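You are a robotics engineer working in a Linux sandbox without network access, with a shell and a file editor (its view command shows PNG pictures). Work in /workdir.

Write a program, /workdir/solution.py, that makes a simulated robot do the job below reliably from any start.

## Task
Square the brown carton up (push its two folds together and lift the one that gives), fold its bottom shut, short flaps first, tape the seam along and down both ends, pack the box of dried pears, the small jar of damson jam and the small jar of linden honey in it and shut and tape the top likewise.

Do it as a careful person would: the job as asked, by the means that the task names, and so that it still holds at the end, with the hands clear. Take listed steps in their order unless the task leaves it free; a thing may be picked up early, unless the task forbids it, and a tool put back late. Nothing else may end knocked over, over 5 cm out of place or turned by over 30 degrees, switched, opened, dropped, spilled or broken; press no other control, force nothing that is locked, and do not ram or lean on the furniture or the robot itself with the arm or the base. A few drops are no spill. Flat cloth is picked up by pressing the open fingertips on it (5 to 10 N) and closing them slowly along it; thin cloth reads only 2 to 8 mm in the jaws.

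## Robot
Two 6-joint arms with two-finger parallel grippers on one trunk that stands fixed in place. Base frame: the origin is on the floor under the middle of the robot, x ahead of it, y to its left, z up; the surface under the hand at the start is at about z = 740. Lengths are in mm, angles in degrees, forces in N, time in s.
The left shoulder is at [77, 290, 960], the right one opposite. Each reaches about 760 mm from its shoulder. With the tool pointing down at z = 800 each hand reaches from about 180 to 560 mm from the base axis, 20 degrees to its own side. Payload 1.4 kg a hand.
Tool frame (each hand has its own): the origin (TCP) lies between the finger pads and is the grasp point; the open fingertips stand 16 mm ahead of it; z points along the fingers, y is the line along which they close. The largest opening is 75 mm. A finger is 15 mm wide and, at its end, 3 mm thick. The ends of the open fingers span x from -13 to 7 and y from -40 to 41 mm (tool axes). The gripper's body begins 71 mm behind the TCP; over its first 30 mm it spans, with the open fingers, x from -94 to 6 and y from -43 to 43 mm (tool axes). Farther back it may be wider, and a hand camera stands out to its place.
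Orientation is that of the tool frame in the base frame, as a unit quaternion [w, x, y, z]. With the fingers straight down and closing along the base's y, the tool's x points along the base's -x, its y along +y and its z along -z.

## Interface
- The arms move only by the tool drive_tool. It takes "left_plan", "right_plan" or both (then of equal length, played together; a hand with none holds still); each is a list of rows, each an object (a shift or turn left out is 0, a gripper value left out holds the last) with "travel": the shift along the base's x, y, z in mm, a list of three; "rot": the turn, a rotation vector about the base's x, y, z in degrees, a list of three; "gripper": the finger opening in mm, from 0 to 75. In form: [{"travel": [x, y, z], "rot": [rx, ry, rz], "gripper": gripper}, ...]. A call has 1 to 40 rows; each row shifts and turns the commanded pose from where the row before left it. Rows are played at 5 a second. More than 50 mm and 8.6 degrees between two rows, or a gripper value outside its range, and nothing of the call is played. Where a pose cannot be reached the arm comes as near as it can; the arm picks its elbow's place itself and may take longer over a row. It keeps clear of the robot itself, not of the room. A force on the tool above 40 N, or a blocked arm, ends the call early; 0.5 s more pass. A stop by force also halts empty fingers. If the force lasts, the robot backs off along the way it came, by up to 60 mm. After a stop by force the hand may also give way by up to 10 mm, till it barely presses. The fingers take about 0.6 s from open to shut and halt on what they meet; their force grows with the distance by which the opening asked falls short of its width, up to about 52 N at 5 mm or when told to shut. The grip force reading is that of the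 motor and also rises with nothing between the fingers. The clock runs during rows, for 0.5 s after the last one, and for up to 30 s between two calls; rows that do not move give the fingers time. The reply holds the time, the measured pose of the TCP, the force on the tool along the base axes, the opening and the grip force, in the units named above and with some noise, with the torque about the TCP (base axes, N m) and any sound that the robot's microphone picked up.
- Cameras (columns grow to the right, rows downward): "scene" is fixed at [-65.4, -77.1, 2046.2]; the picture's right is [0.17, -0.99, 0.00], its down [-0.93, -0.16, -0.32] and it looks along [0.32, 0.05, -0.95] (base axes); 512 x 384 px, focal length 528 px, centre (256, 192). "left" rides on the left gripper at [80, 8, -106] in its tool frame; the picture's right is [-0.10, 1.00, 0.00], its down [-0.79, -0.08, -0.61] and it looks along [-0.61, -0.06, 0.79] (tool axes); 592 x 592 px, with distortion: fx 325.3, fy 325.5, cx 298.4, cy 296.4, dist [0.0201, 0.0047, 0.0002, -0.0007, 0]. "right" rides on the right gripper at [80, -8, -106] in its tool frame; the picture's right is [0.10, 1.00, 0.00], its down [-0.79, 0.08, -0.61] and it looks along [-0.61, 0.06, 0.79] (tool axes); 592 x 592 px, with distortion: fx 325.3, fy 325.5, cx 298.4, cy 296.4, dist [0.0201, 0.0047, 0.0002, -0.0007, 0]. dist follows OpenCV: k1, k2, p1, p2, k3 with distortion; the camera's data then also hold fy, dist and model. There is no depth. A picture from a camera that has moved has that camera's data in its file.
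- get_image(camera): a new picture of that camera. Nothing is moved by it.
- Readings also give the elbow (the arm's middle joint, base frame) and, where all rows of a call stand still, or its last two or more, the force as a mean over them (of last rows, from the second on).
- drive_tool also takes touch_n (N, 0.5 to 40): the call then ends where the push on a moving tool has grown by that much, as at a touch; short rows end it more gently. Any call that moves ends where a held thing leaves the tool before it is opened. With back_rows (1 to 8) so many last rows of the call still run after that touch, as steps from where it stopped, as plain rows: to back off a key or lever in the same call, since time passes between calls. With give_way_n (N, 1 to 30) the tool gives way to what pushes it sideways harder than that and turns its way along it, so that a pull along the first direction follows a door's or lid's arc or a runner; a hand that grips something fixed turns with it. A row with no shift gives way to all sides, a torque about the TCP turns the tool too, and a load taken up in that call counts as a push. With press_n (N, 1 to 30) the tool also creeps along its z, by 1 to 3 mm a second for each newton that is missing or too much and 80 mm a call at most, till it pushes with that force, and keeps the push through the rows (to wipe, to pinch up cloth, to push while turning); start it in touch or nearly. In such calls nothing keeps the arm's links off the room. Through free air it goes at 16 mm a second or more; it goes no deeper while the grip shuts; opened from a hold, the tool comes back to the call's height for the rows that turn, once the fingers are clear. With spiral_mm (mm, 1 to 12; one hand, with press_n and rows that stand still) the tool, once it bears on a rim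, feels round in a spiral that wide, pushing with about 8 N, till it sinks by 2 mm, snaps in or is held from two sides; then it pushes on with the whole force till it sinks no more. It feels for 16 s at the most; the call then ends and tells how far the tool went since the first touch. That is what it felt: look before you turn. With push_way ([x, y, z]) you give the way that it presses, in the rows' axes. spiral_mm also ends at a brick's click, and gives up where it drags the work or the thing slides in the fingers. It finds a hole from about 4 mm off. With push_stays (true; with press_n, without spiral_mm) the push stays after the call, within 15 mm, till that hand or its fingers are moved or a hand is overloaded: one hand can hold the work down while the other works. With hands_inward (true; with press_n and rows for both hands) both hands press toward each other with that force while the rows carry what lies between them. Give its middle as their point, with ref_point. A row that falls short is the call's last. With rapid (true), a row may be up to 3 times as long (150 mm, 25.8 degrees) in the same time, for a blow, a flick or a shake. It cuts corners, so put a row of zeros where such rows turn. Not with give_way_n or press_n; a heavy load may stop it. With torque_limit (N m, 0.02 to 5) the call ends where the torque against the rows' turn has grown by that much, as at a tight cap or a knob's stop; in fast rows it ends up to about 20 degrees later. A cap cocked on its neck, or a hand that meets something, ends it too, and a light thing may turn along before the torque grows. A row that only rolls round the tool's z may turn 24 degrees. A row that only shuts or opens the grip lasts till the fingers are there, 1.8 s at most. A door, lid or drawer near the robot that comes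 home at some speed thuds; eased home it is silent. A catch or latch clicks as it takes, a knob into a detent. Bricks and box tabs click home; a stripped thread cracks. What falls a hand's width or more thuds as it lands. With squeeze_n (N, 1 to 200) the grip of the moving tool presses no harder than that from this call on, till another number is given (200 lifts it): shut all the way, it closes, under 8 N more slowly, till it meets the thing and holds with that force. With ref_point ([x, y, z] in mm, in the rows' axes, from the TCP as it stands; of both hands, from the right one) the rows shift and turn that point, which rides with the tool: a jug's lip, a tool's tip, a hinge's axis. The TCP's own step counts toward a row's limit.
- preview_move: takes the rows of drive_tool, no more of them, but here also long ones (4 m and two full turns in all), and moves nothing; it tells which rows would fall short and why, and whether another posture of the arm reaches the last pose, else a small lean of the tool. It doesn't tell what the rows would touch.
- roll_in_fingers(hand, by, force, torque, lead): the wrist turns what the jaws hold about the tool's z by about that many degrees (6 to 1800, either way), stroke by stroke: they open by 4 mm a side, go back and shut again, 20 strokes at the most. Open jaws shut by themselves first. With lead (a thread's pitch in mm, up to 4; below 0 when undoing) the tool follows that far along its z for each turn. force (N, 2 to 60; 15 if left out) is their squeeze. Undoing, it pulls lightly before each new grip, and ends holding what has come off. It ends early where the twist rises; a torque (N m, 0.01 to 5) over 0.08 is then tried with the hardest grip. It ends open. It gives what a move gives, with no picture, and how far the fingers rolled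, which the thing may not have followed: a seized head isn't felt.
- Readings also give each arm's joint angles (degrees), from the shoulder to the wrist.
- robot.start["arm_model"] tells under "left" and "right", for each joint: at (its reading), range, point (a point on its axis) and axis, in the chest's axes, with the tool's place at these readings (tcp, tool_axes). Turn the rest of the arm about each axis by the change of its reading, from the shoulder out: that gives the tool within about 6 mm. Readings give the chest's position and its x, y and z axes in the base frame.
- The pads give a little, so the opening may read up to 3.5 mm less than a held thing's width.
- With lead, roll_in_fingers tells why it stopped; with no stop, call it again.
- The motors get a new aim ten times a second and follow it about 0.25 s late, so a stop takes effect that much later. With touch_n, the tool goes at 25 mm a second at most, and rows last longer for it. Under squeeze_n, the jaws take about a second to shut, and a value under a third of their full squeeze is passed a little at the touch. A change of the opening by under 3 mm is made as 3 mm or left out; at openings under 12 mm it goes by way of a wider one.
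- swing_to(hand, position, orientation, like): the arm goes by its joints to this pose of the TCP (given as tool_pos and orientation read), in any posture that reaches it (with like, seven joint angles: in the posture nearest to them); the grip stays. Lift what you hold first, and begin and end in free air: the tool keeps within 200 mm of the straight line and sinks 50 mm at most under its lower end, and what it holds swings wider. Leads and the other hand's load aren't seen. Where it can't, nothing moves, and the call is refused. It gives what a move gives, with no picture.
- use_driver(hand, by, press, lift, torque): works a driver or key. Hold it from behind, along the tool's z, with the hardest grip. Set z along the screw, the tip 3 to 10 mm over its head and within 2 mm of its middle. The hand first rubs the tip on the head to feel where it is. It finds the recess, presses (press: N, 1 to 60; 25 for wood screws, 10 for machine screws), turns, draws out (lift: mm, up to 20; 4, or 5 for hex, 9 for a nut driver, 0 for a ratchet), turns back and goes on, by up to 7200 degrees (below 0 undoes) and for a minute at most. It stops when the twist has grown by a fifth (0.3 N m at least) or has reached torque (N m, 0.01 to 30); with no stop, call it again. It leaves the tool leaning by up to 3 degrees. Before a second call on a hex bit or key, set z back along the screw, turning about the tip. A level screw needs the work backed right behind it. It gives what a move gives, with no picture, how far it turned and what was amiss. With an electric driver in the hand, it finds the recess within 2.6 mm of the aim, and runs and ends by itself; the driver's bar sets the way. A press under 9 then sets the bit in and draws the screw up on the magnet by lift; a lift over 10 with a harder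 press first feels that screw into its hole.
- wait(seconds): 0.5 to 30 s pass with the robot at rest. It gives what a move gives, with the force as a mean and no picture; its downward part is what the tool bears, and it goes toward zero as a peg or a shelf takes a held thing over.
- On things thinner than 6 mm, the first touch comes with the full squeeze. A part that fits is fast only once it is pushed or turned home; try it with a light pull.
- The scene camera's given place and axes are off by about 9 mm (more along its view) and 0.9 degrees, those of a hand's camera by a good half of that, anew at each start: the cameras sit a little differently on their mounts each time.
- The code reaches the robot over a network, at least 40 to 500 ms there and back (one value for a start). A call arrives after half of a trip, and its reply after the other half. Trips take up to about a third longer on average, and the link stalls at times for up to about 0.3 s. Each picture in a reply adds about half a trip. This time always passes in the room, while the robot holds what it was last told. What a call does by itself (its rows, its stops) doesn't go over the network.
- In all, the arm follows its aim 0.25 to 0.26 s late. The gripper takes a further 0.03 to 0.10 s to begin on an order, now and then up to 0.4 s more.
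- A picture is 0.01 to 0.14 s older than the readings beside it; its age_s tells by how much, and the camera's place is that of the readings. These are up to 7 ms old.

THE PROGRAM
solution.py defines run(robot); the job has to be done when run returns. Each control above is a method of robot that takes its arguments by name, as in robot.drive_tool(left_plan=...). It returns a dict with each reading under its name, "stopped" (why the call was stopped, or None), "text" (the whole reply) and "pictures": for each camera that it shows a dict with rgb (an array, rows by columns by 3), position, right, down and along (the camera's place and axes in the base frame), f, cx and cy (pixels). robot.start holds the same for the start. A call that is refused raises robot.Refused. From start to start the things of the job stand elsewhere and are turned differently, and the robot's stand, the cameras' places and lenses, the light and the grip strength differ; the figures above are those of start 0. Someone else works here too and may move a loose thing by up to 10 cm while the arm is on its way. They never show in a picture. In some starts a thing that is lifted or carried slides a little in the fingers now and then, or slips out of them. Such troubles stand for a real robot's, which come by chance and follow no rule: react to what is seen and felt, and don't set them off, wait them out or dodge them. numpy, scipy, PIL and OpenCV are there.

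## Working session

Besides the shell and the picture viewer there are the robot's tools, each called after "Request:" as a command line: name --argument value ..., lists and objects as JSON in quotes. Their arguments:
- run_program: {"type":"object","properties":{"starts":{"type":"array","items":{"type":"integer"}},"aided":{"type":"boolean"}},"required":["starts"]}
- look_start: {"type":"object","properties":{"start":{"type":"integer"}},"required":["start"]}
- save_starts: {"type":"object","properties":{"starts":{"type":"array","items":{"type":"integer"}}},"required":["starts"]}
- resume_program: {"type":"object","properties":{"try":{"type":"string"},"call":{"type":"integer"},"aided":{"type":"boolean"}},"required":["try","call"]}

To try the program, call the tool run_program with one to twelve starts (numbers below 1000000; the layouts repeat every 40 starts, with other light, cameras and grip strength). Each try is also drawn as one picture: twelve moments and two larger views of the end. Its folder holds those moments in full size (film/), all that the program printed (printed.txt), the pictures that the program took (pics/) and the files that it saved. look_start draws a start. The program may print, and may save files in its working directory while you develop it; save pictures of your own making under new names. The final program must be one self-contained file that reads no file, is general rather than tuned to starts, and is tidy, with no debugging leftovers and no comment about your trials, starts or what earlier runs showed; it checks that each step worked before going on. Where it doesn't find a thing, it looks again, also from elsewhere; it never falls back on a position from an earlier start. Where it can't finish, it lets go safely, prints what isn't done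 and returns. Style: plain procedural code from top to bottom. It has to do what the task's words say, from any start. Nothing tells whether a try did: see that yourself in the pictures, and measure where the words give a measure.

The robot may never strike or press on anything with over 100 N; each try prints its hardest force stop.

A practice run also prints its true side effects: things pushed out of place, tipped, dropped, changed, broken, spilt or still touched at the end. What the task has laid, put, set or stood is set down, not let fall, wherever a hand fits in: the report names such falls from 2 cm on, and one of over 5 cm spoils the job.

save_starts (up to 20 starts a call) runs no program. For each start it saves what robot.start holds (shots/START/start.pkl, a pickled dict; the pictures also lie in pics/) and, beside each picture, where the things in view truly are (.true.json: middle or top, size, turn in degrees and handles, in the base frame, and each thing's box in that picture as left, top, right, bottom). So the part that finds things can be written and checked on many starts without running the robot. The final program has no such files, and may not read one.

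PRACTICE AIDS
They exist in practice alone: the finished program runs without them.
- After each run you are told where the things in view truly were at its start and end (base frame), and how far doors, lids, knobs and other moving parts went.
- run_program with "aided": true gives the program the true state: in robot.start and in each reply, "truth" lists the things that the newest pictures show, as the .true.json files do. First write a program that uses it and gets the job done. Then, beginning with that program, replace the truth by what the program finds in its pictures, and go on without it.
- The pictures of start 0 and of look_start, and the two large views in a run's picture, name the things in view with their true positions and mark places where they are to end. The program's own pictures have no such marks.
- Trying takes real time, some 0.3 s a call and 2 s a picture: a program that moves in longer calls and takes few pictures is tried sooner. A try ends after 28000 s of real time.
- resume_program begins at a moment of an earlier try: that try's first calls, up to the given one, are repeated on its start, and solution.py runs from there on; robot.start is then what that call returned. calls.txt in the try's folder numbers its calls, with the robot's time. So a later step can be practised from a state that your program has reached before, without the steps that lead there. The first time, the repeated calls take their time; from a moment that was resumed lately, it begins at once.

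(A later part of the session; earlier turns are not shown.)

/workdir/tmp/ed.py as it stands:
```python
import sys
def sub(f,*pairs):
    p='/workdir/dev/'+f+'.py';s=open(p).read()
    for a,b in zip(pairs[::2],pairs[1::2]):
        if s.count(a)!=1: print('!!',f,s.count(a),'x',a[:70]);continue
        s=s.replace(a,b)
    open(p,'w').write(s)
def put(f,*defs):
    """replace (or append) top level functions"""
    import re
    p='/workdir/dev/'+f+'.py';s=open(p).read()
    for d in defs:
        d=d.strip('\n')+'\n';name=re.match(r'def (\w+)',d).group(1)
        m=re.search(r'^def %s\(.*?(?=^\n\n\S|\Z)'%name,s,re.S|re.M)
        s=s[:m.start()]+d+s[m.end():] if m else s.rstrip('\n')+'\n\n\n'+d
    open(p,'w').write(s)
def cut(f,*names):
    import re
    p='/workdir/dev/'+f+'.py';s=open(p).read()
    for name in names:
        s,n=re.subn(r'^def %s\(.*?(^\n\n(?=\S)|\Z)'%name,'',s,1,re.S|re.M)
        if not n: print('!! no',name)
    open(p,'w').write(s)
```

```bash
cd /workdir && cat dev/e.py dev/x.py dev/dbg.py
```

```text
# ---------------------------------------------------------------- standing the carton up and folding its flaps

HINGE = {False: 171.0, True: 105.0}                  # height of the upper long flaps' folds: bottom up, upright
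STIFF = ((0, 0), (4, 4), (10, 6.5), (18, 7.5), (28, 7.5), (40, 7), (52, 6.5), (65, 6), (80, 6), (94, 8))  # a new fold: degrees, N


def work_pose():
    """Where the carton stands to be folded and taped: its near end leaves room between the trunk and the left arm."""
    return vec(ROOM["work"], -80, np.interp(ROOM["work"], (380, 435), (-64, -54)))


def stand_up(robot, pose):
    """Pinch the upper bottom flap of the lying tube, lift it onto its far edge and ease it down on its top flaps."""
    goal = work_pose()
    start, end = spot_of(pose, 121 * Y), spot_of(goal, -73 * Y)

    def arc(tilt, way, dip, lift=0, depth=12, opening=None):
        A = turn(UP, 90 + np.interp(way, (0.3, 1), (pose[2], goal[2])))
        tip = (1 - way) * start + way * end + A @ turn(Y, tilt) @ vec(depth - 241, 0, 145.5) + lift * UP
        return at(tip, A @ turn(Y, dip) @ frame(X, -Y), opening)

    travel(robot, right=arc(0, 0, 35, 8, -16, 60), left=resting("left"))
    go(robot, right=arc(0, 0, 35), speed=50, exact=True)
    grip(robot, "right", 0, 30)
    go(robot, right=[arc(15, 0.03, 35), arc(30, 0.15, 40), arc(45, 0.35, 48), arc(56, 0.6, 55, 7), arc(56, 1, 56, 7)], speed=60, spin=20)
    go(robot, right=arc(56, 1, 56, -3), speed=20)
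    grip(robot, "right", 13)
    go(robot, right=[arc(tilt, 1, dip, 0, 20) for tilt, dip in ((56, 56), (68, 62), (79, 67), (90, 70))], speed=45)
    grip(robot, "right", 40)
    go(robot, right=backed(ARM["right"]["goal"], 50), speed=60)


def look_standing(robot, guess, flaps, upright, hands=None):
    for aside in (-20, 0, 20):
        views = look(robot, spot_of(guess, 0.8 * HINGE[upright] * UP), 420, 56, hands, aside, TABLE + HINGE[upright] + 100)
        seen = find_standing(views, guess, flaps, upright)
        if seen:
            return seen
    raise Trouble("the carton was not found again")


def shift_carton(robot, pose, goal, upright):
    """Slide the open carton by its right long flap until it stands at a goal; gives its pose."""
    top = HINGE[upright] + 70
    for attempt in range(5):
        error = vec(*(goal - pose)[:2], wrap(goal[2] - pose[2], 180))
        if length(error[:2]) < 13 + 3 * attempt and abs(error[2]) < 4 + attempt:
            return goal - error
        path = first_fit("right", ([at(spot_of(p, (20, -72, top - 24)), tool(p[2] + 180, dip)) for p in np.linspace(goal - error, goal, 6)]
                                   for dip in around(90, 50, 114)), 12)
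        travel(robot, TABLE + top + 30, right=moved(path[0], 40 * UP, 50), left=resting("left"))
        go(robot, right=path[0], speed=60, exact=True)
        grip(robot, "right", 0)
        go(robot, right=dragging(path, upright) + path[-1:], speed=60, spin=20)
        grip(robot, "right", 40)
        go(robot, right=moved(path[-1], 40 * UP), speed=80)
        pose = look_standing(robot, goal, (0, 0, 0, 0), upright)[0]
    raise Trouble("the carton could not be slid into place")


def crease_short(robot, pose, hinge, end):
    """Bend a short flap in a pinch, as a push on a new fold would shove or flatten the carton."""
    def pinch(angle, reach=44, opening=None, force=0):
        F = turn(UP, pose[2]) @ turn(Y, -end * angle)
        return at(spot_of(pose, (100 * end, -6, hinge - 4)) + F @ vec(2 * end, 0, reach), F @ tool(90, 64), opening, -force * UP)

    travel(robot, TABLE + hinge + 105, right=pinch(0, 95, 45), left=resting("left"))
    go(robot, right=pinch(0), speed=60, exact=True)
    grip(robot, "right", 0)
    go(robot, right=[pinch(angle, force=3) for angle in (8, 22, 38, 54)], spin=16)
    pause(robot, 4)
    go(robot, right=[pinch(42), pinch(30)], spin=16)
    grip(robot, "right", 25)
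    go(robot, right=pinch(25, 100), speed=70)


def on_short(pose, hinge, end, angle, reach=55, force=0):
    """A fingertip on the outside of the near (-1) or far (1) short flap."""
    F = turn(UP, pose[2]) @ turn(Y, -end * angle)
    more = np.clip(angle / 70, 0, 1)
    R = tool(pose[2] + 112 + 26 * more, 33 + 7 * more, 65 + 37 * more) if end > 0 else tool(pose[2], 38 + 12 * max(more, hinge == HINGE[True]))
    return at(spot_of(pose, (100 * end, -8 - 8 * end, hinge - 4)) + F @ vec(7 * end, 0, reach), R, 0 if end > 0 else 72, -end * force * F @ X)


def on_long(pose, hinge, angle, force=0):
    """The right fingertip on the outside of the right long flap."""
    F = turn(UP, pose[2]) @ turn(X, -angle)
    return at(spot_of(pose, (-20, -70, hinge)) + F @ vec(0, -8, np.interp(angle, (50, 90), (56, 48))),
              tool(pose[2] + 90, 82 - max(angle, 0) / 5, 90), 0, force * F @ Y)


def astride(pose, hinge, angle, opening, up, inside, force=0, along=-68):
    """The left fingers either side of the left long flap, the inner one on the near short flap."""
    F = turn(UP, pose[2]) @ turn(X, angle)
    return at(spot_of(pose, (along, 70, hinge)) + F @ vec(0, -inside, up), F @ tool(0, 24), opening, -force * UP, (0, -opening / 2, 16))


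def against(holder, w):
    """A step in which one hand pushes while the other holds the carton against it."""
    held = ARM[holder]["goal"]
    return {hand: moved(held, push=held["push"] * UP - 0.8 * w["push"] * (X + Y)) if hand == holder else w for hand in ARM}


def fold_flaps(robot, pose, hinge):
    """Fold both short flaps in, bend the left long flap over their edges to keep them down, and shut the right one."""
    def shorts(*how):
        return {"left": on_short(pose, hinge, -1, *how), "right": on_short(pose, hinge, 1, *how)}

    def bend(*steps):
        for step in steps:
            go(robot, left=astride(pose, hinge, *step), speed=30, spin=12);dbg(step)

    travel(robot, TABLE + hinge + 100, **shorts(-20, 58))
    both(robot, *[shorts(angle, 55, force) for angle, force in ((-3, 0), (20, 0), (45, 3), (80, 4), (110, 4))], speed=40)
    dbg('shorts')
    pause(robot, 3)
    both(robot, shorts(97, 48, 3), speed=40)
    go(robot, left=[on_short(pose, hinge, -1, 60), on_short(pose, hinge, -1, 25, 85), astride(pose, hinge, 0, 50, 90, 14)], speed=80)
    go(robot, left=astride(pose, hinge, 0, 50, 50, 14), speed=60, exact=True)
    bend((10, 50, 25, 13), (12, 50, -2, 14, 3), (25, 30, 2, 10, 3), (35, 10, 4, 4, 3), (42, 0, 7, 0, 3), (57, 0, 8, 0, 3))
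    pause(robot, 5)
    bend((34, 0, 8, 0, 2), (31, 26, 14, 8), (30, 26, 44, 11), (32, 0, 44, -2), (45, 0, 44, -2, 2), (62, 0, 44, -2, 5), (80, 0, 44, -2, 9))
    go(robot, right=[on_short(pose, hinge, 1, 70, 48), on_short(pose, hinge, 1, 10, 70)], speed=60)
    travel(robot, TABLE + hinge + 100, right=on_long(pose, hinge, -20))
    dbg('beside')
    print(follow(robot, *[against("left", on_long(pose, hinge, angle, force)) for angle, force in STIFF]))
    dbg('shut')
    pause(robot, 6)
    bend((50, 0, 44, -2), (47, 26, 46, 11), (47, 26, 65, 11, 0, -125))
    go(robot, right=[on_long(pose, hinge, angle) for angle in (85, 55, 20)], speed=45)
STOP=1
def see(robot,pose,fl,up=False):
    pose,c,f=look_standing(robot,pose,fl,up);print('seen',pose,round(c),f,'true',*true_standing(TR));return pose
def main(robot):
    k=resumed(robot);pose=k['pose'];ROOM['work']=min(max(415,ROOM['near']+85),ROOM['back']-142);n=k['name']
    if n<='q':
        stand_up(robot,pose);dbg('stood');pose=work_pose()
    if n<='u':
        pose=see(robot,pose,(0,0,0,0))
        for end in(1,-1):
            crease_short(robot,pose,171,end);pose=see(robot,pose,(0,25,0,25*(end<0)))
        mark(robot,'u3',pose=pose)
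    if n<='u3':
        pose=shift_carton(robot,pose,work_pose(),False)
        mark(robot,'u4',pose=pose)
    if n<='u4':
        fold_flaps(robot,pose,171)
        pose=see(robot,pose,(50,88,50,88));mark(robot,'w',pose=pose)
    if n<='w' and STOP: return
    if n<='w':
        raise_gun(robot,pose);mark(robot,'x',pose=pose)
    if 'gun' in k: ROOM['held']=k['gun']
    if n<='x':
        tape_seam(robot,pose,171);lower_gun(robot);dbg(TR['red tape gun'])
        pose=see(robot,pose,(90,90,90,90));mark(robot,'y',pose=pose)
    if n<='y':
        pose=turn_over(robot,pose);pose=see(robot,pose,(0,0,0,0),True);mark(robot,'y2',pose=pose)
    if n<='y2':
        pose=shift_carton(robot,pose,vec(ROOM['work'],20,-126),True);mark(robot,'y3',pose=pose)
    if n<='y3':
        ROOM['clear']=TABLE+205
        for name,end in zip(GOODS,(0,-1,1)):
            pack(robot,pose,name,end);pose=see(robot,pose,(0,0,0,0),True)
        mark(robot,'y4',pose=pose)
    if n<='y4':
        pose=shift_carton(robot,pose,work_pose(),True)
        for end in(1,-1):
            crease_short(robot,pose,105,end);pose=see(robot,pose,(0,25,0,25*(end<0)),True)
        pose=shift_carton(robot,pose,work_pose(),True);mark(robot,'y5',pose=pose)
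    if n<='y5':
        fold_flaps(robot,pose,105)
        pose=see(robot,pose,(50,88,50,88),True);mark(robot,'y6',pose=pose)
    if STOP: return
    if n<='y6':
        raise_gun(robot,pose);mark(robot,'y7',pose=pose)
    if n<='y7':
        tape_seam(robot,pose,105);lower_gun(robot)
        pose=see(robot,pose,(90,90,90,90),True);mark(robot,'y8',pose=pose)
    move_gun(robot,ROOM['home']);rest(robot,*ARM)


import os,time,pickle,sys,traceback,builtins
np.set_printoptions(precision=1,suppress=True,linewidth=170)
TR={};DRY=False;SHOTS=[]
class Spy:
    def __init__(s,robot):
        s.r=robot;s.start=robot.start;s.Refused=robot.Refused;s.n=0;s.t=0;s.log=[];s.k=0
        s.upd(robot.start)
    def upd(s,r):
        if 'truth' in r:
            for t in TR.values(): t['old']=True
            for t in r['truth']: TR[t['name'].replace('brown carton ','')]=dict(t)
    def __getattr__(s,name):
        def f(**kw):
            r=getattr(s.r,name)(**kw);s.n+=1;s.upd(r)
            if 'time_s' in r:
                s.t=r['time_s']
                extra=[l for l in r['text'].split('\n') if not l.startswith(('left_','right_','chest','time_s','truth')) and 'joints allow' not in l]
                if extra and not DRY: print('   !',s.n,' | '.join(extra)[:260])
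            s.log.append((s.n,name,{k:v for k,v in r.items() if k!='pictures'},{h:dict(ARM[h]) for h in ARM}))
            return r
        return f
def tr():
    o=[]
    for n,t in TR.items():
        if t.get('old'): continue
        if n=='brown carton': o.insert(0,'C%s y%d t%s'%([int(x) for x in t['centre']],t['yaw'],t.get('tilt')))
        elif 'now' in t: o+=[''.join(w[0] for w in n.replace('back','K').split()[:2])+'%d'%t['now']]*(abs(t['now'])>2.5 and n not in('back wall','right wall') and not('bottom' in n and TR.get('brown carton',{'centre':[0,0,999]})['centre'][2]<800 and t['now']>88))
    return ' '.join(sorted([x for x in o if x[2:]!='0'],key=lambda s:(s[0]!='C',s[1],s[0])))
_take=take
def take(robot,camera):
    v=_take(robot,camera)
    if not DRY:
        d={k:x for k,x in v.items() if not(isinstance(x,np.ndarray) and x.size>100) and k!='maps'}
        d.update(png=cv2.imencode('.png',v['rgb'])[1],openp=np.packbits(v['open']),n=robot.n,truth={k:dict(t) for k,t in TR.items()},arm={h:dict(ARM[h]) for h in ARM},by=[f.name for f in traceback.extract_stack()][-6:-1])
        SHOTS.append(d)
    return v
def snap(robot,label,cams=('scene',)):
    for c in cams:
        g=take(robot,c);robot.k+=1
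        cv2.imwrite('s%02d_%s_%s.png'%(robot.k,label,c[0]),g['rgb'][:,:,::-1])
    print(robot.n,label,tr())
def st(h):
    a=ARM[h];g=a['goal'];f=lambda v:','.join('%d'%round(x) for x in v);return '%s e%s F%s g%.0f'%(h[0].upper(),f(where(h,g['spot'])-g['p']-g['R']@g['spot']),f(a['force']),a['gap'])
KEEP=['ARM','TR','ROOM']
def mark(robot,name,**kw):
    pause(robot,0.5);kw['t']=robot.t
    pickle.dump(({k:globals()[k] for k in KEEP if k in globals()},kw,robot.n),open('mark_%s.pkl'%name,'wb'));print('MARK',name,'call',robot.n,'t=%d'%robot.t,tr())
def restore(robot,path):
    g,kw,robot.n=pickle.load(open('/workdir/runs/'+path,'rb'))
    for k in g: globals()[k].update(g[k])
    if not DRY and 'time_s' in robot.start: note(robot.start)
    return kw
def print(*a):
    t=' '.join(str(x) for x in a)
    if DRY: builtins.print(t)
    else: open('out.txt','a').write(t+'\n')
_run=globals().get('run')
def run(robot):
    robot=Spy(robot);ROBOT[:]=[robot]
    if 'time_s' in robot.start:
        note(robot.start)
        for h in ARM: start_afresh(h)
    try: main(robot)
    except Exception: print(' '.join('%s line %d'%(f.name,f.lineno) for f in traceback.extract_tb(sys.exc_info()[2])),repr(sys.exc_info()[1]))
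    print('END call',robot.n,'t=%d'%robot.t,'cpu=%d'%time.process_time())
    pickle.dump(robot.log,open('log.pkl','wb'));pickle.dump(SHOTS,open('shots.pkl','wb'))
def standing(sign=1):
    t=TR['brown carton'];W=turn(UP,t['yaw']);c=vec(*t['centre'])+sign*72*W[:,1];c[2]=0;return [c,W]
def resumed(robot):
    """find the mark that fits a resumed start"""
    import glob
    if DRY:
        f=sorted(glob.glob('/workdir/runs/*/mark_%s.pkl'%os.environ.get('M','*')),key=os.path.getmtime)[-1];kw=restore(robot,f[14:]);kw['name']=f.split('mark_')[1][:-4]
        globals().update(find_standing=lambda v,g,f,u:(g,90,f),find_gun=lambda v:ROOM['gun'],find_good=lambda v,n,a=None:ROOM[n],settle=lambda *a:None,check_gun=lambda r:None,grip=lambda r,h,o,s=200:o or(21 if s==200 else 44));return kw
    if robot.start.get('time_s',1)==0: return None
    for f in sorted(glob.glob('/workdir/runs/*/mark_*.pkl'),key=os.path.getmtime)[::-1]:
        g,kw,n=pickle.load(open(f,'rb'))
        if 'ROOM' in g and all(length(g['ARM'][h]['read'][0]-robot.start[h+'_tool_pos'])<0.45 for h in ARM) and abs(kw.get('t',robot.start['time_s'])-robot.start['time_s'])<0.45:
            kw=restore(robot,f[14:]);kw['name']=f.split('mark_')[1][:-4];print('resumed',f[14:]);return kw
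    raise Exception('no mark')
def dbg(*a): print(ROBOT[0].n,*a,st('left'),st('right'),tr())
ROBOT=[]
def tpose():
    t=TR['brown carton'];up=t['tilt']>45 and t['centre'][2]<830
    ws=[vec(*TR[n]['centre']) for n in('brown carton','back wall')];c=(ws[0]+ws[1])/2
    return vec(c[0],c[1],wrap(bearing(ws[1]-ws[0]),180)-90)
def true_standing(T):
    a,b=vec(*T['brown carton']['centre']),vec(*T['back wall']['centre']);c=(a+b)/2;up=c[2]<830;k='top' if up else 'bottom'
    yaw=wrap(T['brown carton']['yaw']+70,180)-70;W=turn(UP,yaw)
    fl=[0]*4
    for n in('front','right','back','left'):
        t=T.get(f'{n} {k} flap')
        if t:
            s,m,_=W.T@(vec(*t['centre'])-c);i=(2 if m>0 else 0) if n in('front','back') else (1 if s>0 else 3);fl[i]=t['now']
    return vec(c[0],c[1],yaw),(bearing(b-a)-yaw)%180,vec(*fl),up
def gunerr(pose=None,hinge=0):
    t=TR['red tape gun'];a=ARM['right']
    if pose is not None: return turn(UP,-pose[2])@(where('right',a['goal']['spot'])-spot_of(pose,hinge*UP))
    if t.get('old'): return '-'
    c,h=(a['R'].T@(vec(*p)-a['p']) for p in(t['centre'],t['handles'][0]));return (c+(c-h)*141.5/93)[::2]
```

```bash
cd /workdir && cat dev/d.py
```

```text
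# ---------------------------------------------------------------- looking round

SURVEY = [((300, 150, 985), (-15, 85, 0)), ((430, 190, 930), (0, 75, 25)), ((400, 150, 890), (-20, 40, 0)),
          ((450, 230, 960), (-45, 45, -90)), ((330, 200, 920), (-50, 55, -40)), ((440, 400, 970), (-55, 60, -20)),
          ((400, 300, 900), (-30, 35, 55)), ((330, 370, 990), (0, 83, 0))]
HEAVE = 4 * UP                                       # a light push, in N


def around(best, low, high, step=8):
    """Values between two limits, those nearest to the best one first."""
    return sorted(np.r_[np.arange(best, low - 1, -step), np.arange(best + step, high + 1, step)], key=lambda v: abs(v - best))


def outward(hand, point):
    """The level way from a hand's shoulder to a point."""
    return vec(point[0] - 60, point[1] - 300 * SIDE[hand], 0)


def first_fit(hand, options, need=6):
    """The first of some lists of waypoints that the hand reaches with room to spare, else the best of them."""
    best = None
    for option in options:
        spare = margin(hand, *option)
        if spare > need:
            return option
        if best is None or spare > best[0]:
            best = (spare, option)
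    if best is None or best[0] < -3:
        raise Trouble("the %s hand finds no way to its work" % hand)
    return best[1]


def raised(hand, w, height, grip=None):
    """The waypoint with the fingertips at a height at least, and leaned as far as the arm needs for that."""
    tip = w["p"] + w["R"] @ TIP
    across = np.cross(UP, outward(hand, tip))
    return first_fit(hand, ([at(vec(*tip[:2], max(height, tip[2])), turn(across, -lean) @ w["R"], grip)]
                            for lean in around(0, -25, 70, 5)))[0]


def over_to(hand, w, height):
    """Waypoints that go up to a height, across, and down to w."""
    up = raised(hand, ARM[hand]["goal"], height)
    return [up] + swing(hand, raised(hand, w, height, w["grip"]), up) + [w]


def travel(robot, height=TABLE + 220, exact=True, **goals):
    for hand in goals:
        ARM[hand]["bias"] = np.zeros(6)
    go(robot, **{hand: over_to(hand, w, height) for hand, w in goals.items()}, speed=220, spin=42, exact=exact)


def resting(hand):
    return at(vec(300, 340 * SIDE[hand], TABLE + 240), tool(5 * SIDE[hand], 70))


def rest(robot, *hands):
    travel(robot, exact=False, **{hand: resting(hand) for hand in hands})


def viewing(hand, target, distance, slope, aside=0):
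    """A waypoint from which the hand's camera looks down at a target; where the hand must roll, its fingers go outward."""
    heading, sight = bearing(outward(hand, target)) + aside, turn(Y, 24)
    return first_fit(hand, ([at(target, tool(heading, dip, -roll * SIDE[hand]) @ sight, 75, spot=vec(80, 0, -106) + far * sight[2])]
                            for dip in around(slope, 10, 85, 6) for roll in range(0, 106, 15)
                            for far in (distance, distance + 50, distance - 50)))[0]


def look(robot, target, distance, slope, hands=None, aside=0, height=TABLE + 220):
    """Pictures of a target from the given hands, or else from those on its side while the other one rests."""
    goals = {} if hands else {hand: resting(hand) for hand in ARM}
    hands = hands or [hand for hand, s in SIDE.items() if target[1] * s > -170]
    for hand in hands:
        goals[hand] = viewing(hand, target + 40 * (len(hands) - 1) * SIDE[hand] * Y, distance, slope, aside)
    travel(robot, height, False, **goals)
    pause(robot, 0.7)
    return [take(robot, hand) for hand in hands]


def look_round(robot, swerve=0):
    """Pictures of the whole table from many postures of both arms."""
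    views = []
    rest(robot, *ARM)
    for point, (heading, dip, roll) in SURVEY:
        go(robot, **{hand: swing(hand, at(vec(1, s, 1) * point, tool(heading * s + swerve, dip, roll * s), 0))
                     for hand, s in SIDE.items()}, speed=240, spin=42)
        pause(robot, 0.7)
        views += [take(robot, hand) for hand in ARM]
    return views


def footprint(name, pose):
    """Discs (x, y, radius) that cover a thing on the table."""
    discs = {"gun": [(-130, -18, 28), (-80, -18, 28), (-30, -20, 35), (38, 8, 56), (120, -35, 45)],
             "box of dried pears": [(-30, 0, 30), (0, 0, 27), (30, 0, 30)]}.get(name, [(0, 0, 27)])
    return np.array([(*spot_of(pose, (x, y, 0))[:2], radius) for x, y, radius in discs])


def room_round(discs, but=None):
    """The least gap between some discs and the loose things that are known to be on the table."""
    others = np.vstack([footprint(name, ROOM[name]) for name in (*GOODS, "gun") if name != but and ROOM.get(name) is not None]
                       + [(0, 0, 0)])
    return (np.linalg.norm(discs[:, None, :2] - others[:, :2], axis=2) - discs[:, None, 2] - others[:, 2]).min()


def hand_room(w, but=None):
    """The least gap between the low parts of a hand at a waypoint and the loose things."""
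    points = np.vstack(placed(gripper_solids(w["grip"] or 0) + [BOOM], w["p"], w["R"]))
    low = points[points[:, 2] < TABLE + 82]
    return room_round(low * vec(1, 1, 0) + 4 * UP, but) if len(low) else np.inf


def touch_table(robot, views):
    """Put both hands' fingertips lightly on bare spots of the table; gives the joint angles there."""
    bare = cv2.erode(np.uint8(plan_view(views, "table", TABLE) > 0), np.ones((13, 13), np.uint8)) > 0
    goals, touches = {}, {}
    for hand, s in SIDE.items():
        spots = sorted(table_grid(TABLE)[::4, ::4][bare[::4, ::4]], key=lambda p: length(p - vec(400, 200 * s, TABLE)))
        options = ([at(p, tool(bearing(outward(hand, p)), 90), 0)] for p in spots if p[1] * s > 60 and inside_table(p, 25))
        goals[hand] = first_fit(hand, (option for option in options if hand_room(option[0]) > 20))[0]
    travel(robot, TABLE + 130, **{hand: moved(w, 20 * UP, 0) for hand, w in goals.items()})
    for depth in (0, 5, 10, 15, 20):
        if len(touches) < 2:
            go(robot, **{hand: moved(w, -depth * UP, push=-HEAVE) for hand, w in goals.items() if hand not in touches}, speed=30)
            pause(robot, 0.5)
            touches.update({hand: arm["q"] - arm["zero"] for hand, arm in ARM.items() if where(hand)[2] > TABLE - depth - 1})
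    go(robot, **{hand: moved(w, 130 * UP) for hand, w in goals.items()})
    rest(robot, *ARM)
    return list(touches.items())


def find_all(views, points):
    find_edges(views, points)
    ROOM["gun"], ROOM["flat"] = find_gun(views), find_flat(views)
    if ROOM["gun"] is None or ROOM["flat"] is None:
        return False
    ROOM.update({name: find_good(views, name) for name in GOODS})
    return all(ROOM[name] is not None for name in GOODS)


def recalibrate(robot, views, pairs, touches=()):
    points = calibrate(views, pairs, touches)
    if points is None:
        set_errors(np.zeros(30))
    pause(robot, 0.5)
    for hand, arm in ARM.items():
        arm["goal"] = at(where(hand), arm["R"])
    for view in views:
        view["place"], view["axes"] = camera_pose(view)
    return points is not None and find_all(views, points)


def survey(robot):
    """Learn the arms' errors, and find the table, the carton, the things to be packed and the tape gun."""
    views = []
    for swerve in (0, -15, 15):
        views = views[-16:] + look_round(robot, swerve)
        balance(views)
        pairs = matches(views)
        if recalibrate(robot, views, pairs) and recalibrate(robot, views, pairs, touch_table(robot, views)):
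            ROOM["home"] = ROOM["gun"]
            ROOM["work"] = min(max(415, ROOM["near"] + 85), ROOM["back"] - 142)
            return
    raise Trouble("the carton, the tape gun or a thing to be packed was not found")


# ---------------------------------------------------------------- picking and putting

def find(views, name, allowed=None):
    return find_gun(views) if name == "gun" else find_good(views, name, allowed)


def seek(robot, name):
    """Look for a thing that is not where it was, first round that place and then all over the table."""
    seen = find(look(robot, spot_of(ROOM[name]), 380, 55, ("right" if name == "gun" else "left",)), name)
    for target in (vec(400, 200, TABLE), vec(550, 50, TABLE), vec(330, -50, TABLE), vec(450, -350, TABLE)):
        if seen is None:
            seen = find(look(robot, target, 420, 43), name)
    if seen is None:
        raise Trouble("the %s was not found again" % name)
    ROOM[name] = seen


def backed(w, distance, grip=None):
    return moved(w, -distance * w["R"] @ UP, grip)


def grasp_at(pose, point, R, pad):
    """A grasp that puts the tool's point `pad` on a point of a thing; the waypoint's spot is the thing's foot."""
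    return at(spot_of(pose), R, 75, spot=pad + R.T @ (spot_of(pose) - spot_of(pose, point)))


def carried(grasp, pose, goal, lift=0, grip=None):
    """The waypoint that puts a thing, taken at a pose with this grasp, at another pose."""
    return at(spot_of(goal, lift * UP), turn(UP, goal[2] - pose[2]) @ grasp["R"], grip, spot=grasp["spot"])


def choose_grasp(hand, name, grasps):
    """The first grasp that the hand can reach clear of other things, or None."""
    for w in grasps:
        if margin(hand, w, backed(w, 60), moved(w, 25 * UP)) > 5 and min(hand_room(x, name) for x in (w, backed(w, 60, 75))) > 3:
            return w
    return None


def pick(robot, hand, name, grasps, width, squeeze):
    """Take hold of a thing after a last look at it; gives the grasp, or None if none is within reach."""
    for _ in range(7):
        planned = choose_grasp(hand, name, grasps(ROOM[name]))
        if planned is None:
            return None
        travel(robot, ROOM["clear"], **{hand: backed(planned, 60, 75)})
        seen = find([take(robot, hand)], name, near(ROOM[name], 130))
        if seen is None:
            seek(robot, name)
            continue
        ROOM[name] = seen
        w = min(grasps(seen), key=lambda w: length(turn_between(w["R"], planned["R"])) + length(w["p"] - planned["p"]))
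        if length(w["p"] - planned["p"]) > 12 or length(turn_between(w["R"], planned["R"])) > 8:
            continue
        go(robot, **{hand: backed(w, 30, 75)}, speed=80, exact=True)
        go(robot, **{hand: w}, speed=50, exact=True)
        if abs(grip(robot, hand, 0, squeeze) - width) < 5:
            return w
        grip(robot, hand, 75)
        go(robot, **{hand: backed(w, 60)}, speed=80)
    raise Trouble("the %s could not be taken hold of" % name)


def let_go(robot, hand, opening):
    w = ARM[hand]["goal"]
    ARM[hand]["load"] = (0, TIP)
    go(robot, **{hand: moved(w)})
    grip(robot, hand, opening)
    go(robot, **{hand: backed(w, 50)}, speed=70)


def loose_grasps(name, pose):
    """Ways to take one of the goods with the left hand, the steepest first."""
    ahead = bearing(outward("left", pose))
    if GOODS[name][1] is LID:
        return [grasp_at(pose, 66 * UP, tool(ahead + aside, dip), vec(-1, 0, 5))
                for dip in around(90, 26, 122) for aside in (0, 30, -30, 60, -60)]
    return [grasp_at(pose, 47 * UP, tool(pose[2] + end, dip), vec(0, 0, 0)) for dip in around(90, 50, 122) for end in (0, 180)]


def parked(name, pose, spare=0):
    """Whether a thing is out of the way of the work, and near enough to be taken from straight above."""
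    discs = footprint(name, pose)
    return ((discs[:, 1] - discs[:, 2]).min() > 205 + spare and abs(length(outward("left", pose)) - 345) < 115 - spare
            and room_round(discs, name) > 14 + spare)


def ways_to_park(name, grasp):
    """Waypoints that take a held thing to free places at the left."""
    pose = ROOM[name]
    spots = sorted(block(range(290, 520, 8), range(240, 410, 8), (0,)), key=lambda p: length(p[:2] - (300, 400)))
    gaps = (45, 24) if ROOM["near"] < 250 else (24,)
    for gap, (x, y, _), aside in itertools.product(gaps, spots, (0, 30, -30, 60, -60)):
        goal = vec(x, y, pose[2] + bearing(outward("left", (x, y))) - bearing(outward("left", pose)) + aside)
        discs = footprint(name, goal)
        if inside_table(discs, 32).all() and room_round(discs, name) > gap and parked(name, goal, 9):
            course = np.linspace(pose, goal, 15)
            low = min(min(room_round(footprint(name, p), name), hand_room(carried(grasp, pose, p, 15, 46), name)) for p in course) > 20
            path = [carried(grasp, pose, p, 25 if low else 95) for p in course[::7]] + [carried(grasp, pose, goal, 12)]
            if min(hand_room(backed(carried(grasp, pose, goal), d, 65), name) for d in (0, 50)) > 8:
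                yield path


def pull_nearer(robot, name):
    """Draw the box nearer with a fingertip on its top, mostly along its length so that it does not tip."""
    seek(robot, name)
    pose = ROOM[name]
    ahead = outward("left", pose)
    along, across = (-np.sign(way @ ahead) * way for way in turn(UP, pose[2]).T[:2])

    def options():
        for end, far, aside in itertools.product((along, -along), (100, 60), (40, 20)):
            pull = far * (end * np.cos(np.radians(aside)) + across * np.sin(np.radians(aside)))
            top = spot_of(pose, 60 * UP) + 12 * end - 17 * across
            if pull @ unit(ahead) < -20 and min(room_round(footprint(name, pose + t * pull), name) for t in (0.3, 0.6, 1)) > 12:
                paths = ([at(top + shift, tool(bearing(ahead), dip, roll), 0) for shift in (15 * UP, 0 * UP, pull)]
                         for dip in range(70, 20, -7) for roll in (-90, 90))
                yield from (path for path in paths if min(hand_room(w, name) for w in path) > 8)

    above, on, end = first_fit("left", options())
    travel(robot, ROOM["clear"], left=above)
    go(robot, left=[moved(on, push=-HEAVE), moved(end, push=-HEAVE), end, moved(end, 40 * UP)], speed=45)
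    ROOM[name] = pose + end["p"] - on["p"]
    seek(robot, name)


def park(robot, name):
    """Move one of the goods to the left, out of the way."""
    for _ in range(7):
        if parked(name, ROOM[name]):
            return
        grasp = pick(robot, "left", name, lambda pose: loose_grasps(name, pose), 44, 25 if GOODS[name][1] is LID else 12)
        if grasp is None:
            if GOODS[name][1] is LID:
                break
            pull_nearer(robot, name)
            continue
        path = first_fit("left", ways_to_park(name, grasp), 4)
        ARM["left"]["load"] = (1.3, grasp["spot"])
        go(robot, left=path, speed=100, exact=True)
        go(robot, left=moved(path[-1], -14 * UP), speed=30)
        let_go(robot, "left", 68)
        foot = path[-1]["p"] + path[-1]["R"] @ grasp["spot"]
        ROOM[name] = vec(*foot[:2], ROOM[name][2])
        seen = find([take(robot, "left")], name, near(foot, 60))
        if seen is None:
            seek(robot, name)
        else:
            ROOM[name] = seen
    raise Trouble("the %s could not be moved out of the way" % name)


# ---------------------------------------------------------------- squaring the carton up

def look_flat(robot):
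    for aside in (0, 25, -25):
        seen = find_flat(look(robot, spot_of(ROOM["flat"]), 380, 43, aside=aside, height=TABLE + 130))
        if seen is not None:
            ROOM["flat"] = seen
            return seen
    raise Trouble("the flat carton was not found again")


def dragging(path, force):
    """The path with a push along it, to overcome friction."""
    return path[:1] + [dict(b, push=b["push"] + force * (b["p"] - a["p"]) / (length(b["p"] - a["p"]) + 0.5)) for a, b in zip(path, path[1:])]


def steer(robot, course, left_tip):
    """Lead the carton through a course of poses with two fingertips on its top, the right one across from the left."""
    middle = (course[0][2] + course[-1][2]) / 2
    paths = {hand: first_fit(hand, ([at(spot_of(p, vec(s, s, 1) * left_tip), tool(p[2] - middle - s * inward, dip), 0, -HEAVE)
                                     for p in course] for dip in around(74, 26, 98) for inward in (35, 55, 15)))
             for hand, s in SIDE.items()}
    travel(robot, TABLE + max(130, left_tip[2] + 50), **{hand: moved(path[0], 20 * UP, 0) for hand, path in paths.items()})
    go(robot, **{hand: dragging(path, 2.5) + [moved(path[-1]), moved(path[-1], 30 * UP)] for hand, path in paths.items()}, speed=55, spin=15)


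def lay_out(robot):
    """Slide the flat carton until it lies between the arms; gives its lowest wall's pose."""
    goal = vec(min(max(400, ROOM["near"] + 65), ROOM["back"] - 140), -105, -90)
    for attempt in range(7):
        pose = look_flat(robot)
        error = vec(*(goal - pose)[:2], wrap(goal[2] - pose[2]))
        if length(error[:2]) < 15 + 3 * attempt and abs(error[2]) < 4 + attempt:
            return vec(*spot_of(pose, -70 * X)[:2], pose[2])
        step = np.clip(error[2], -50, 50)
        course = np.linspace(pose, (*goal[:2], pose[2] + step), 7)
        for p in course[1:]:
            p[0] -= max(0, np.vstack(on_table(FLAT, p))[:, 0].max() - ROOM["back"] + 15)
        steer(robot, course, (115 * turn(UP, -pose[2] - step / 2) @ Y).clip((-115, -95, 9), (115, 95, 9)))
    raise Trouble("the flat carton could not be slid into place")


def fold_hands(pose, angle, force, holder="left", away=0, up=0):
    """One fingertip at the tube's fold on the table, the other at the fold across from it, lifted by an angle."""
    a = turn(UP, pose[2]) @ X * SIDE[holder]
    far = turn(UP, pose[2]) @ Y
    low = spot_of(pose) - 103 * a + 2 * UP
    high = spot_of(pose) + 100 * a + 2 * UP + 142 * (a * np.cos(np.radians(angle)) + UP * np.sin(np.radians(angle)))
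    slope, lean = np.interp(angle, (60, 110), (1, 0.65)), np.interp(angle, (20, 100), (0, 0.2))
    return {holder: at(low - away * a + up * UP, frame(a - slope * UP, -far), 0, force * a - UP * (up == 0)),
            "right" if holder == "left" else "left":
                at(high + away * a + up * UP, frame(0.18 * a - UP + lean * far, -far), 0, force * unit(low - high))}


def both(robot, *steps, **how):
    return go(robot, **{hand: [step[hand] for step in steps] for hand in ARM}, **how)


def square_up(robot):
    """Push the flat carton's folds together and lift one, on past square, so that it springs back to square."""
    pose, corner, hardest = lay_out(robot), 2, 24
    for _ in range(7):
        holder, start = ("left", corner) if corner < 90 else ("right", 180 - corner)
        travel(robot, TABLE + (130 if corner < 10 else 200), **fold_hands(pose, start - 2, 0, holder, 18, 12))
        both(robot, fold_hands(pose, start - 2, 0, holder, 12), fold_hands(pose, start - 2, 0, holder), speed=30)
        if corner < 20:
            both(robot, *[fold_hands(pose, angle, force) for angle, force in
                          ((0, 6), (6, 6), (7, hardest), (7, hardest), (7, hardest), (12, 0.8 * hardest), (20, 12), (30, 7), (42, 4))], speed=30)
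        if length(where("left") - where("right")) > 332:
            hardest = min(hardest + 3, 30)
            both(robot, fold_hands(pose, 3, 4), fold_hands(pose, 0, 0), fold_hands(pose, 0, 0, away=20, up=5), speed=40)
        else:
            angles = np.linspace(max(start, 50), 134, 8)
            both(robot, *[fold_hands(pose, angle, 2, holder) for angle in angles], speed=45)
            pause(robot, 5)
            both(robot, *[fold_hands(pose, angle, 0, holder) for angle in np.linspace(134, 78, 5)],
                 fold_hands(pose, 78, 0, holder, 35, 10), speed=45)
        pose, corner = look_lying(robot, pose)
        if 76 < corner < 100:
            return pose
        if corner < 20:
            ROOM["flat"] = vec(*spot_of(pose, 70 * X)[:2], pose[2])
            pose = lay_out(robot)
    raise Trouble("the carton could not be squared up")


def look_lying(robot, guess):
    for aside in (0, 20, -20):
        seen = find_lying(look(robot, spot_of(guess, 50 * UP), 400, 42, aside=aside), guess, (85, 10))
        if seen:
            return seen
    raise Trouble("the carton was not found again")
```

```bash
cd /workdir && cat dev/f.py dev/g.py dev/x_sq.py; cat tmp/W.py tmp/t26.py tmp/ed.py dev/dry.py
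```

```text
# ---------------------------------------------------------------- taping

ROLLER = vec(141.5, -50.5, 29)                       # the gun's roller, in the axes of the lying gun


def gun_grasps(pose, way):
    """Grasps of the gun's handle with the hand's camera behind it (-1), or over its nose as needed for taping (1)."""
    nose = turn(UP, pose[2]) @ X
    return [grasp_at(pose, vec(-60, -18, 7), frame(nose * np.tan(np.radians(tilt)) - UP, way * nose), TIP)
            for tilt in (around(15, -15, 45, 6) if way < 0 else (1, 6, -4, 11))]


def gun_stand():
    """Where the gun lies between its uses, turned so that the right hand can take it for taping."""
    return vec(ROOM["work"] + 10, -450, 54)


def lay_gun(robot, goal):
    go(robot, right=holding_gun(goal, 16), speed=70, exact=True)
    go(robot, right=holding_gun(goal, -1), speed=25)
    let_go(robot, "right", 55)
    ROOM["gun"] = goal


def move_gun(robot, goal):
    """Bring the lying gun to a pose."""
    for _ in range(4):
        if length((ROOM["gun"] - goal)[:2]) < 22 and abs(wrap(ROOM["gun"][2] - goal[2])) < 7:
            return
        grasp = pick(robot, "right", "gun", lambda pose: gun_grasps(pose, -1), 21, 200)
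        if grasp is None:
            break
        ARM["right"]["load"], ROOM["held"] = (3.8, grasp["spot"]), (grasp["spot"], grasp["R"].T @ turn(UP, ROOM["gun"][2]))
        go(robot, right=[holding_gun(p, 18) for p in np.linspace(ROOM["gun"], goal, 4)], speed=70, spin=25)
        lay_gun(robot, goal)
        seek(robot, "gun")
    raise Trouble("the tape gun could not be brought to its place")


def raise_gun(robot, pose):
    """Take the gun and hold it nose down beside the carton's far end."""
    move_gun(robot, gun_stand())
    grasp = pick(robot, "right", "gun", lambda pose: gun_grasps(pose, 1), 21, 200)
    if grasp is None:
        raise Trouble("the tape gun is out of reach")
    ROOM["held"] = (grasp["spot"], grasp["R"].T @ turn(UP, ROOM["gun"][2]))
    check_gun(robot)
    go(robot, right=moved(grasp, 150 * UP), speed=80)
    go(robot, right=swing("right", rolling(pose, 171, 150, 10, 100, aside=-110)), speed=120)
    check_gun(robot)


def rolling(pose, hinge, along, height, pitch, forward=0, down=0, aside=0):
    """The gun's roller at a place along the seam and above the flaps' folds, its nose pitched down."""
    W, (foot, axes) = turn(UP, pose[2]), ROOM["held"]
    return at(spot_of(pose, (along, aside, hinge + height)), W @ turn(Y, pitch) @ turn(X, 90) @ axes.T, None,
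              W @ vec(forward, 0, -down), foot + axes @ ROLLER)


def tape_seam(robot, pose, hinge):
    """With the left hand holding the flaps shut, roll the tape up the far end, along the seam and down the near end."""
    def on_flaps(height, opening=None, down=0):
        return at(spot_of(pose, (-35, 0, hinge + height)), tool(pose[2], 54), opening, -down * UP)

    def on_edge(height, down=0):
        return at(spot_of(pose, (-40, 56, hinge + height)), tool(pose[2] - 33, 45, -30), 0, -down * UP)

    def roll(*steps):
        for step in steps:
            both(robot, against("left", rolling(pose, hinge, *step)), speed=40, spin=20);dbg('r',gunerr(pose,hinge))

    low, last = (next((pitch for pitch in range(14, 36, 2) if margin("right", rolling(pose, hinge, -130, depth, pitch)) > 1), 36)
                 for depth in (-9, -42))
    travel(robot, TABLE + hinge + 80, left=on_flaps(62, 66))
    go(robot, left=[on_flaps(36, 66), on_flaps(20, 60, 6), on_flaps(8, 55, 10), on_flaps(8, 55, 16)], speed=40)
    dbg('held')
    go(robot, right=[rolling(pose, hinge, *step) for step in ((150, -30, 104), (132, -44, 108))], speed=80, exact=True)
    roll((116, -44, 108, -2), (116, -44, 108, -5), (116, -8, 108, -5), (119, -8, 108))
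    roll((122, 12, 106), (108, 24, 102), (94, 24, 98), (92, 16, 98, 0, 2), (92, 16, 98, 0, 5), (28, 16, 98, -1, 5))
    go(robot, left=[on_flaps(8), on_flaps(30), on_edge(32), on_edge(9, 3), on_edge(9, 18)], speed=60)
    check_gun(robot)
    roll((22, 16, 35, -1, 5), (0, 16, low, -1, 5), (-90, 16, low, -1, 5), (-92, 20, low))
    roll((-108, 25, low), (-125, 10, low), (-125, -9, low), (-116, -9, low, 2), (-116, -9, low, 5), (-116, -42, last, 5, 1), (-122, -42, last))
    go(robot, right=[rolling(pose, hinge, *step) for step in ((-132, -35, last), (-132, 35, low), (-40, 55, low, 0, 0, -30))], speed=60)
    check_gun(robot)
    go(robot, left=[on_edge(9), raised("left", on_edge(70), 0)], speed=60)
    go(robot, right=[rolling(pose, hinge, *step) for step in ((30, 50, 35, 0, 0, -70), (100, 45, 85, 0, 0, -110))]
       + [rolling(pose, 171, 150, 10, 100, aside=-110)], speed=120)


def lower_gun(robot):
    go(robot, right=swing("right", holding_gun(gun_stand(), 150)), speed=120)
    lay_gun(robot, gun_stand())


def check_gun(robot):
    """See how the gun sits in the fingers."""
    seen = find_held_gun(take(robot, "right"), ROOM["held"])
    if seen is None or ARM["right"]["gap"] < 15:
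        raise Trouble("the tape gun slipped from the fingers")
    ROOM["held"] = seen
    ARM["right"]["load"] = (3.8, seen[0] + seen[1] @ vec(10, 0, 29))
    dbg('gun',seen[0]+seen[1]@ROLLER,gunerr())


def holding_gun(pose, lift):
    """The waypoint at which the held gun lies level above a pose."""
    return at(spot_of(pose, lift * UP), turn(UP, pose[2]) @ ROOM["held"][1].T, spot=ROOM["held"][0])


# ---------------------------------------------------------------- turning the carton over and packing it

# The fingertips' gap to the carton, their height, their roll together and against each other, and their push.
SOMERSAULT = ((22, 73, 0, 0, 0), (6, 73, 0, 0, 0), (0, 73, 0, 0, 2), (0, 73, 0, 0, 7), (0, 150, 0, 0, 7), (0, 150, 70, 0, 7),
              (0, 150, 70, 25, 7), (0, 140, 65, -10, 7), (0, 118, 65, 0, 7), (0, 104, 65, 0, 5), (0, 104, 65, 0, 0), (22, 108, 65, 0, 0))


def turn_over(robot, pose):
    """Lift the bottom-up carton by a fingertip low on each end, so that it swings upright, and set it down."""
    goal = vec(ROOM["work"], -55, -95)
    for attempt in range(4):
        if length((goal - pose)[:2]) > 15 + 3 * attempt or abs(goal[2] - pose[2]) > 5 + attempt:
            steer(robot, np.linspace(pose, goal, 6), vec(-82, 0, HINGE[False] + BOARD))
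            pose = look_standing(robot, goal, (90, 90, 90, 90), False)[0]

    def options(hand):
        s = SIDE[hand]
        inward = s * turn(UP, pose[2]) @ X
        for aside, dip in sorted(itertools.product(range(0, 31, 6), range(8, 29, 4)), key=length):
            path = [at(spot_of(pose, height * UP) - (104 + away) * inward, tool(bearing(inward) + s * aside, dip, s * (roll - 85) + rub), 0, force * inward)
                    for away, height, roll, rub, force in SOMERSAULT]
            if min(map(hand_room, path)) > 8:
                yield path

    paths = {hand: first_fit(hand, options(hand), 9) for hand in ARM}
    travel(robot, TABLE + HINGE[False] + 40, **{hand: path[0] for hand, path in paths.items()})
    for i in range(1,len(SOMERSAULT)):
        go(robot, **{hand: path[i] for hand, path in paths.items()}, speed=45, spin=25);dbg('flip',i)
    return pose


def packing_grasps(name, pose):
    """Grasps from straight above that leave the hand's body room between the open flaps."""
    if GOODS[name][1] is LID:
        return [grasp_at(pose, 66 * UP, tool(bearing(outward("left", pose)) + aside, 90), vec(-1, 0, 7)) for aside in around(0, -90, 90, 15)]
    return [grasp_at(pose, vec(-30 * end, 0, 44), tool(pose[2] + 90 - 90 * end, 90), TIP) for end in (1, -1)]


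def pack(robot, pose, name, end):
    """Stand one of the goods on the carton's floor: a jar at either end (-1, 1), or the box across the middle (0)."""
    rest(robot, "right")
    grasp = pick(robot, "left", name, lambda place: packing_grasps(name, place), 44, 25 if end else 12)
    if grasp is None:
        raise Trouble("the %s is out of reach" % name)
    dbg('took',ROOM[name],[t['centre'] for n,t in TR.items() if name in n])
    ARM["left"]["load"] = (1.3, grasp["spot"])
    inside = at(spot_of(pose, (62 * end, 0 if end else -8, 2 * BOARD)), tool(pose[2] + 90 + 90 * end, 90), spot=grasp["spot"])
    high = TABLE + HINGE[True] + 160
    go(robot, left=[moved(grasp, 80 * UP)], speed=100)
    go(robot, left=over_to("left", raised("left", inside, high - 10), high), speed=120, exact=True)
    take(robot,'left');dbg('over')
    for h in (120,70,15):
        go(robot, left=moved(inside, h * UP), speed=70, exact=True);dbg('in',h)
    go(robot, left=moved(inside, -3 * UP), speed=25)
    dbg('down',[t['centre'] for n,t in TR.items() if name in n])
    let_go(robot, "left", 56)
    go(robot, left=moved(inside, 135 * UP), speed=80)
    ROOM[name] = None
    take(robot,'left')
    dbg('packed',[t['centre'] for n,t in TR.items() if name in n])
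def cmp():
    tp=lambda n:vec(*TR[n]['centre'][:2],TR[n]['yaw'])
    c=tp('brown carton');c[:2]=spot_of(c,70*X)[:2]
    print('err flat',ROOM['flat']-c,'gun',ROOM['gun']-tp('red tape gun'),*[(ROOM[n]-tp(n if 'box' in n else 'small '+n))[:2] for n in GOODS])
def main(robot):
    if DRY:
        for h in ('left','right'):
            pose=vec(410,-15,-90);travel(robot,**fold_hands(pose,0 if h=='left' else 70,0,h,18,12));both(robot,*[fold_hands(pose,a,2,h) for a in range(0 if h=='left' else 70,146,5)])
            look(robot,spot_of(pose,50*UP),400,55);look(robot,spot_of(pose),380,66)
        return
    survey(robot)
    for h in ARM: print(h,ARM[h]['zero'],ARM[h]['shift'],ARM[h]['mount'])
    print({k:round(ROOM[k]) for k in('near','left','right','back','work')});cmp();mark(robot,'s')
    for name in sorted(GOODS,key=lambda n:length(outward('left',ROOM[n]))): park(robot,name);print(robot.n,name,ROOM[name])
    cmp();mark(robot,'p')
    pose=square_up(robot);mark(robot,'q',pose=pose)
# offline sweep: run steps against an ideal robot, record margins per go() call
from L import *
import L,traceback
from scipy.spatial import cKDTree
REC=[]
class Ideal:
    def __getattr__(s,n): return lambda **k: None
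def armpts(h,w):
    P=links(h,joints(h,w))[0];return np.vstack([np.linspace(P[i],P[i+1],8) for i in (2,3,4)])
def mygo(robot,left=None,right=None,**k):
    paths={h:[w] if isinstance(w,dict) else list(w) for h,w in(('left',left),('right',right)) if w}
    n=max(map(len,paths.values()));P={h:[ARM[h]['goal']]+paths.get(h,[]) for h in ARM};P={h:p+p[-1:]*(n+1-len(p)) for h,p in P.items()}
    m=np.full(5,999.)
    for i in range(n):
        for t in(0.33,0.67,1):
            w={h:between(P[h][i],P[h][i+1],t) for h in ARM};c={h:HAND@w[h]['R'].T+w[h]['p'] for h in ARM};a={h:armpts(h,w[h]) for h in ARM}
            d=lambda A,B:cKDTree(A).query(B)[0].min()
            al=np.vstack(list(c.values())+[L.EXTRA(w)]);al=al[(np.abs(al[:,1]+100)<350)&(al[:,2]<1040)]
            m=np.minimum(m,[margin('left',w['left']),margin('right',w['right']),d(c['left'],c['right']),min(d(a['left'],c['right'])-45,d(a['right'],c['left'])-45,d(a['left'],a['right'])-90),(ROOM['back']+0.65*(al[:,2]-TABLE)-al[:,0]).min() if len(al) else 999])
    for h in ARM: w=P[h][-1];ARM[h].update(goal=dict(w,grip=None),p=w['p'],R=w['R'],q=joints(h,w))
    f=[x for x in traceback.extract_stack() if '/dev/' in x.filename and x.name not in('both','travel','look','rest','follow')];REC.append(('%s:%d'%(f[-1].name,f[-1].lineno) if f else '-',m));return 'rip snap'
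L.EXTRA=lambda w:np.zeros((0,3));L.go=mygo;L.pause=L.dbg=lambda *a:None;L.grip=lambda r,h,o,s=0:o;L.take=lambda r,c:None
def reset(work=405,back=700):
    ROOM.update(work=work,back=back,near=work-85,left=400,right=-800)
    for h in ARM: w=resting(h);ARM[h].update(goal=w,p=w['p'],R=w['R'],gap=75,q=joints(h,w))
def sweep(fn,cases,lim=(4,4,25,15,10)):
    R={}
    for c in cases:
        REC.clear()
        try: fn(*c)
        except Trouble as e: print(c,e)
        for k,m in REC: R.setdefault(k,[]).append((m,c))
    for k,v in R.items():
        M=np.array([m for m,c in v]);bad=['%s%s'%(n,v[M[:,i].argmin()][1]) for i,n in enumerate(('L','R','hh','arm','leaf')) if M[:,i].min()<lim[i]]
        print(k,M.min(0).round().astype(int),*bad)
from W import *
import L
L.gunerr=L.check_gun=lambda *a:0
def f(work,dx,dy,da,h):
    reset(work,work+142);p=work_pose()+(dx,dy,da);r=Ideal()
    for e in(1,-1): crease_short(r,p,h,e)
    fold_flaps(r,p,h);rest(r,*ARM)
    ROOM['gun']=gun_stand();g=gun_grasps(ROOM['gun'],1)[0];ROOM['held']=(g['spot'],g['R'].T@turn(UP,ROOM['gun'][2]))
    mygo(r,right=over_to('right',g,870));mygo(r,right=moved(g,150*UP));mygo(r,right=swing('right',rolling(p,171,150,10,100,aside=-110)))
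    tape_seam(r,p,h);lower_gun(r)
sweep(f,[(w,dx,dy,da,h) for w,dx in((385,-12),(428,15)) for dy in(-15,15) for da in(-5,5) for h in(171,105)])
import sys
def sub(f,*pairs):
    p='/workdir/dev/'+f+'.py';s=open(p).read()
    for a,b in zip(pairs[::2],pairs[1::2]):
        if s.count(a)!=1: print('!!',f,s.count(a),'x',a[:70]);continue
        s=s.replace(a,b)
    open(p,'w').write(s)
def put(f,*defs):
    """replace (or append) top level functions"""
    import re
    p='/workdir/dev/'+f+'.py';s=open(p).read()
    for d in defs:
        d=d.strip('\n')+'\n';name=re.match(r'def (\w+)',d).group(1)
        m=re.search(r'^def %s\(.*?(?=^\n\n\S|\Z)'%name,s,re.S|re.M)
        s=s[:m.start()]+d+s[m.end():] if m else s.rstrip('\n')+'\n\n\n'+d
    open(p,'w').write(s)
def cut(f,*names):
    import re
    p='/workdir/dev/'+f+'.py';s=open(p).read()
    for name in names:
        s,n=re.subn(r'^def %s\(.*?(^\n\n(?=\S)|\Z)'%name,'',s,1,re.S|re.M)
        if not n: print('!! no',name)
    open(p,'w').write(s)
import sys,pickle,json,os,runpy,numpy as np
from scipy.spatial.transform import Rotation as Rot
os.makedirs('/workdir/tmp/dry',exist_ok=True);os.chdir('/workdir/tmp/dry')
S=int(os.environ.get('S',1))
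G={'__name__':'sol'};exec(compile(open('/workdir/solution.py').read(),'solution.py','exec'),G)
G['DRY']=True
class Mock:
    class Refused(Exception):pass
    def __init__(s):
        s.start=pickle.load(open(f'/workdir/shots/{S}/start.pkl','rb'))
        s.start['truth']=sum([json.load(open(f'/workdir/shots/{S}/pics/000_{c}.true.json'))['things'] for c in('scene','left','right')],[])
        s.r=dict(s.start,text='',stopped=None);s.lo={h:np.full(6,999.) for h in G['SIDE']};s.hi={h:np.full(6,-999.) for h in G['SIDE']};s.t=0
    def drive_tool(s,**kw):
        r=dict(s.r)
        for h in('left','right'):
            a=G['ARM'][h];p,R=a['aim'];rows=kw.get(h+'_plan',[])
            p2,R2=p,R
            for row in rows:
                if 'gripper' in row:r[h+'_opening']=row['gripper']
            for row in rows[::-1]:
                q=G['joints_for'](h,p2,R2);s.lo[h]=np.minimum(s.lo[h],q);s.hi[h]=np.maximum(s.hi[h],q)
                p2=p2-row.get('travel',[0,0,0]);R2=Rot.from_rotvec(-np.radians(row.get('rot',[0,0,0]))).as_matrix()@R2
            x,y,z,w=Rot.from_matrix(R).as_quat();r[h+'_tool_pos']=list(p);r[h+'_orientation']=[w,x,y,z]
            r[h+'_joint angles']=list(np.insert(G['joints_for'](h,p,R),2,0))
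        s.t+=0.7+0.2*len(kw.get('left_plan',kw.get('right_plan')))
        r.pop('truth',None);s.r=r;return r
    def wait(s,**kw):return s.r
    def get_image(s,**kw):return {'pictures':s.start['pictures']}
m=Mock()
G['print']=lambda *a,**k: (print(*a) if 'line ' in str(a[0]) or os.environ.get('V') else None)
G['run'](m)
for h in m.lo:print('dry',h,m.lo[h].round(),m.hi[h].round(),'t=%d'%m.t)
```

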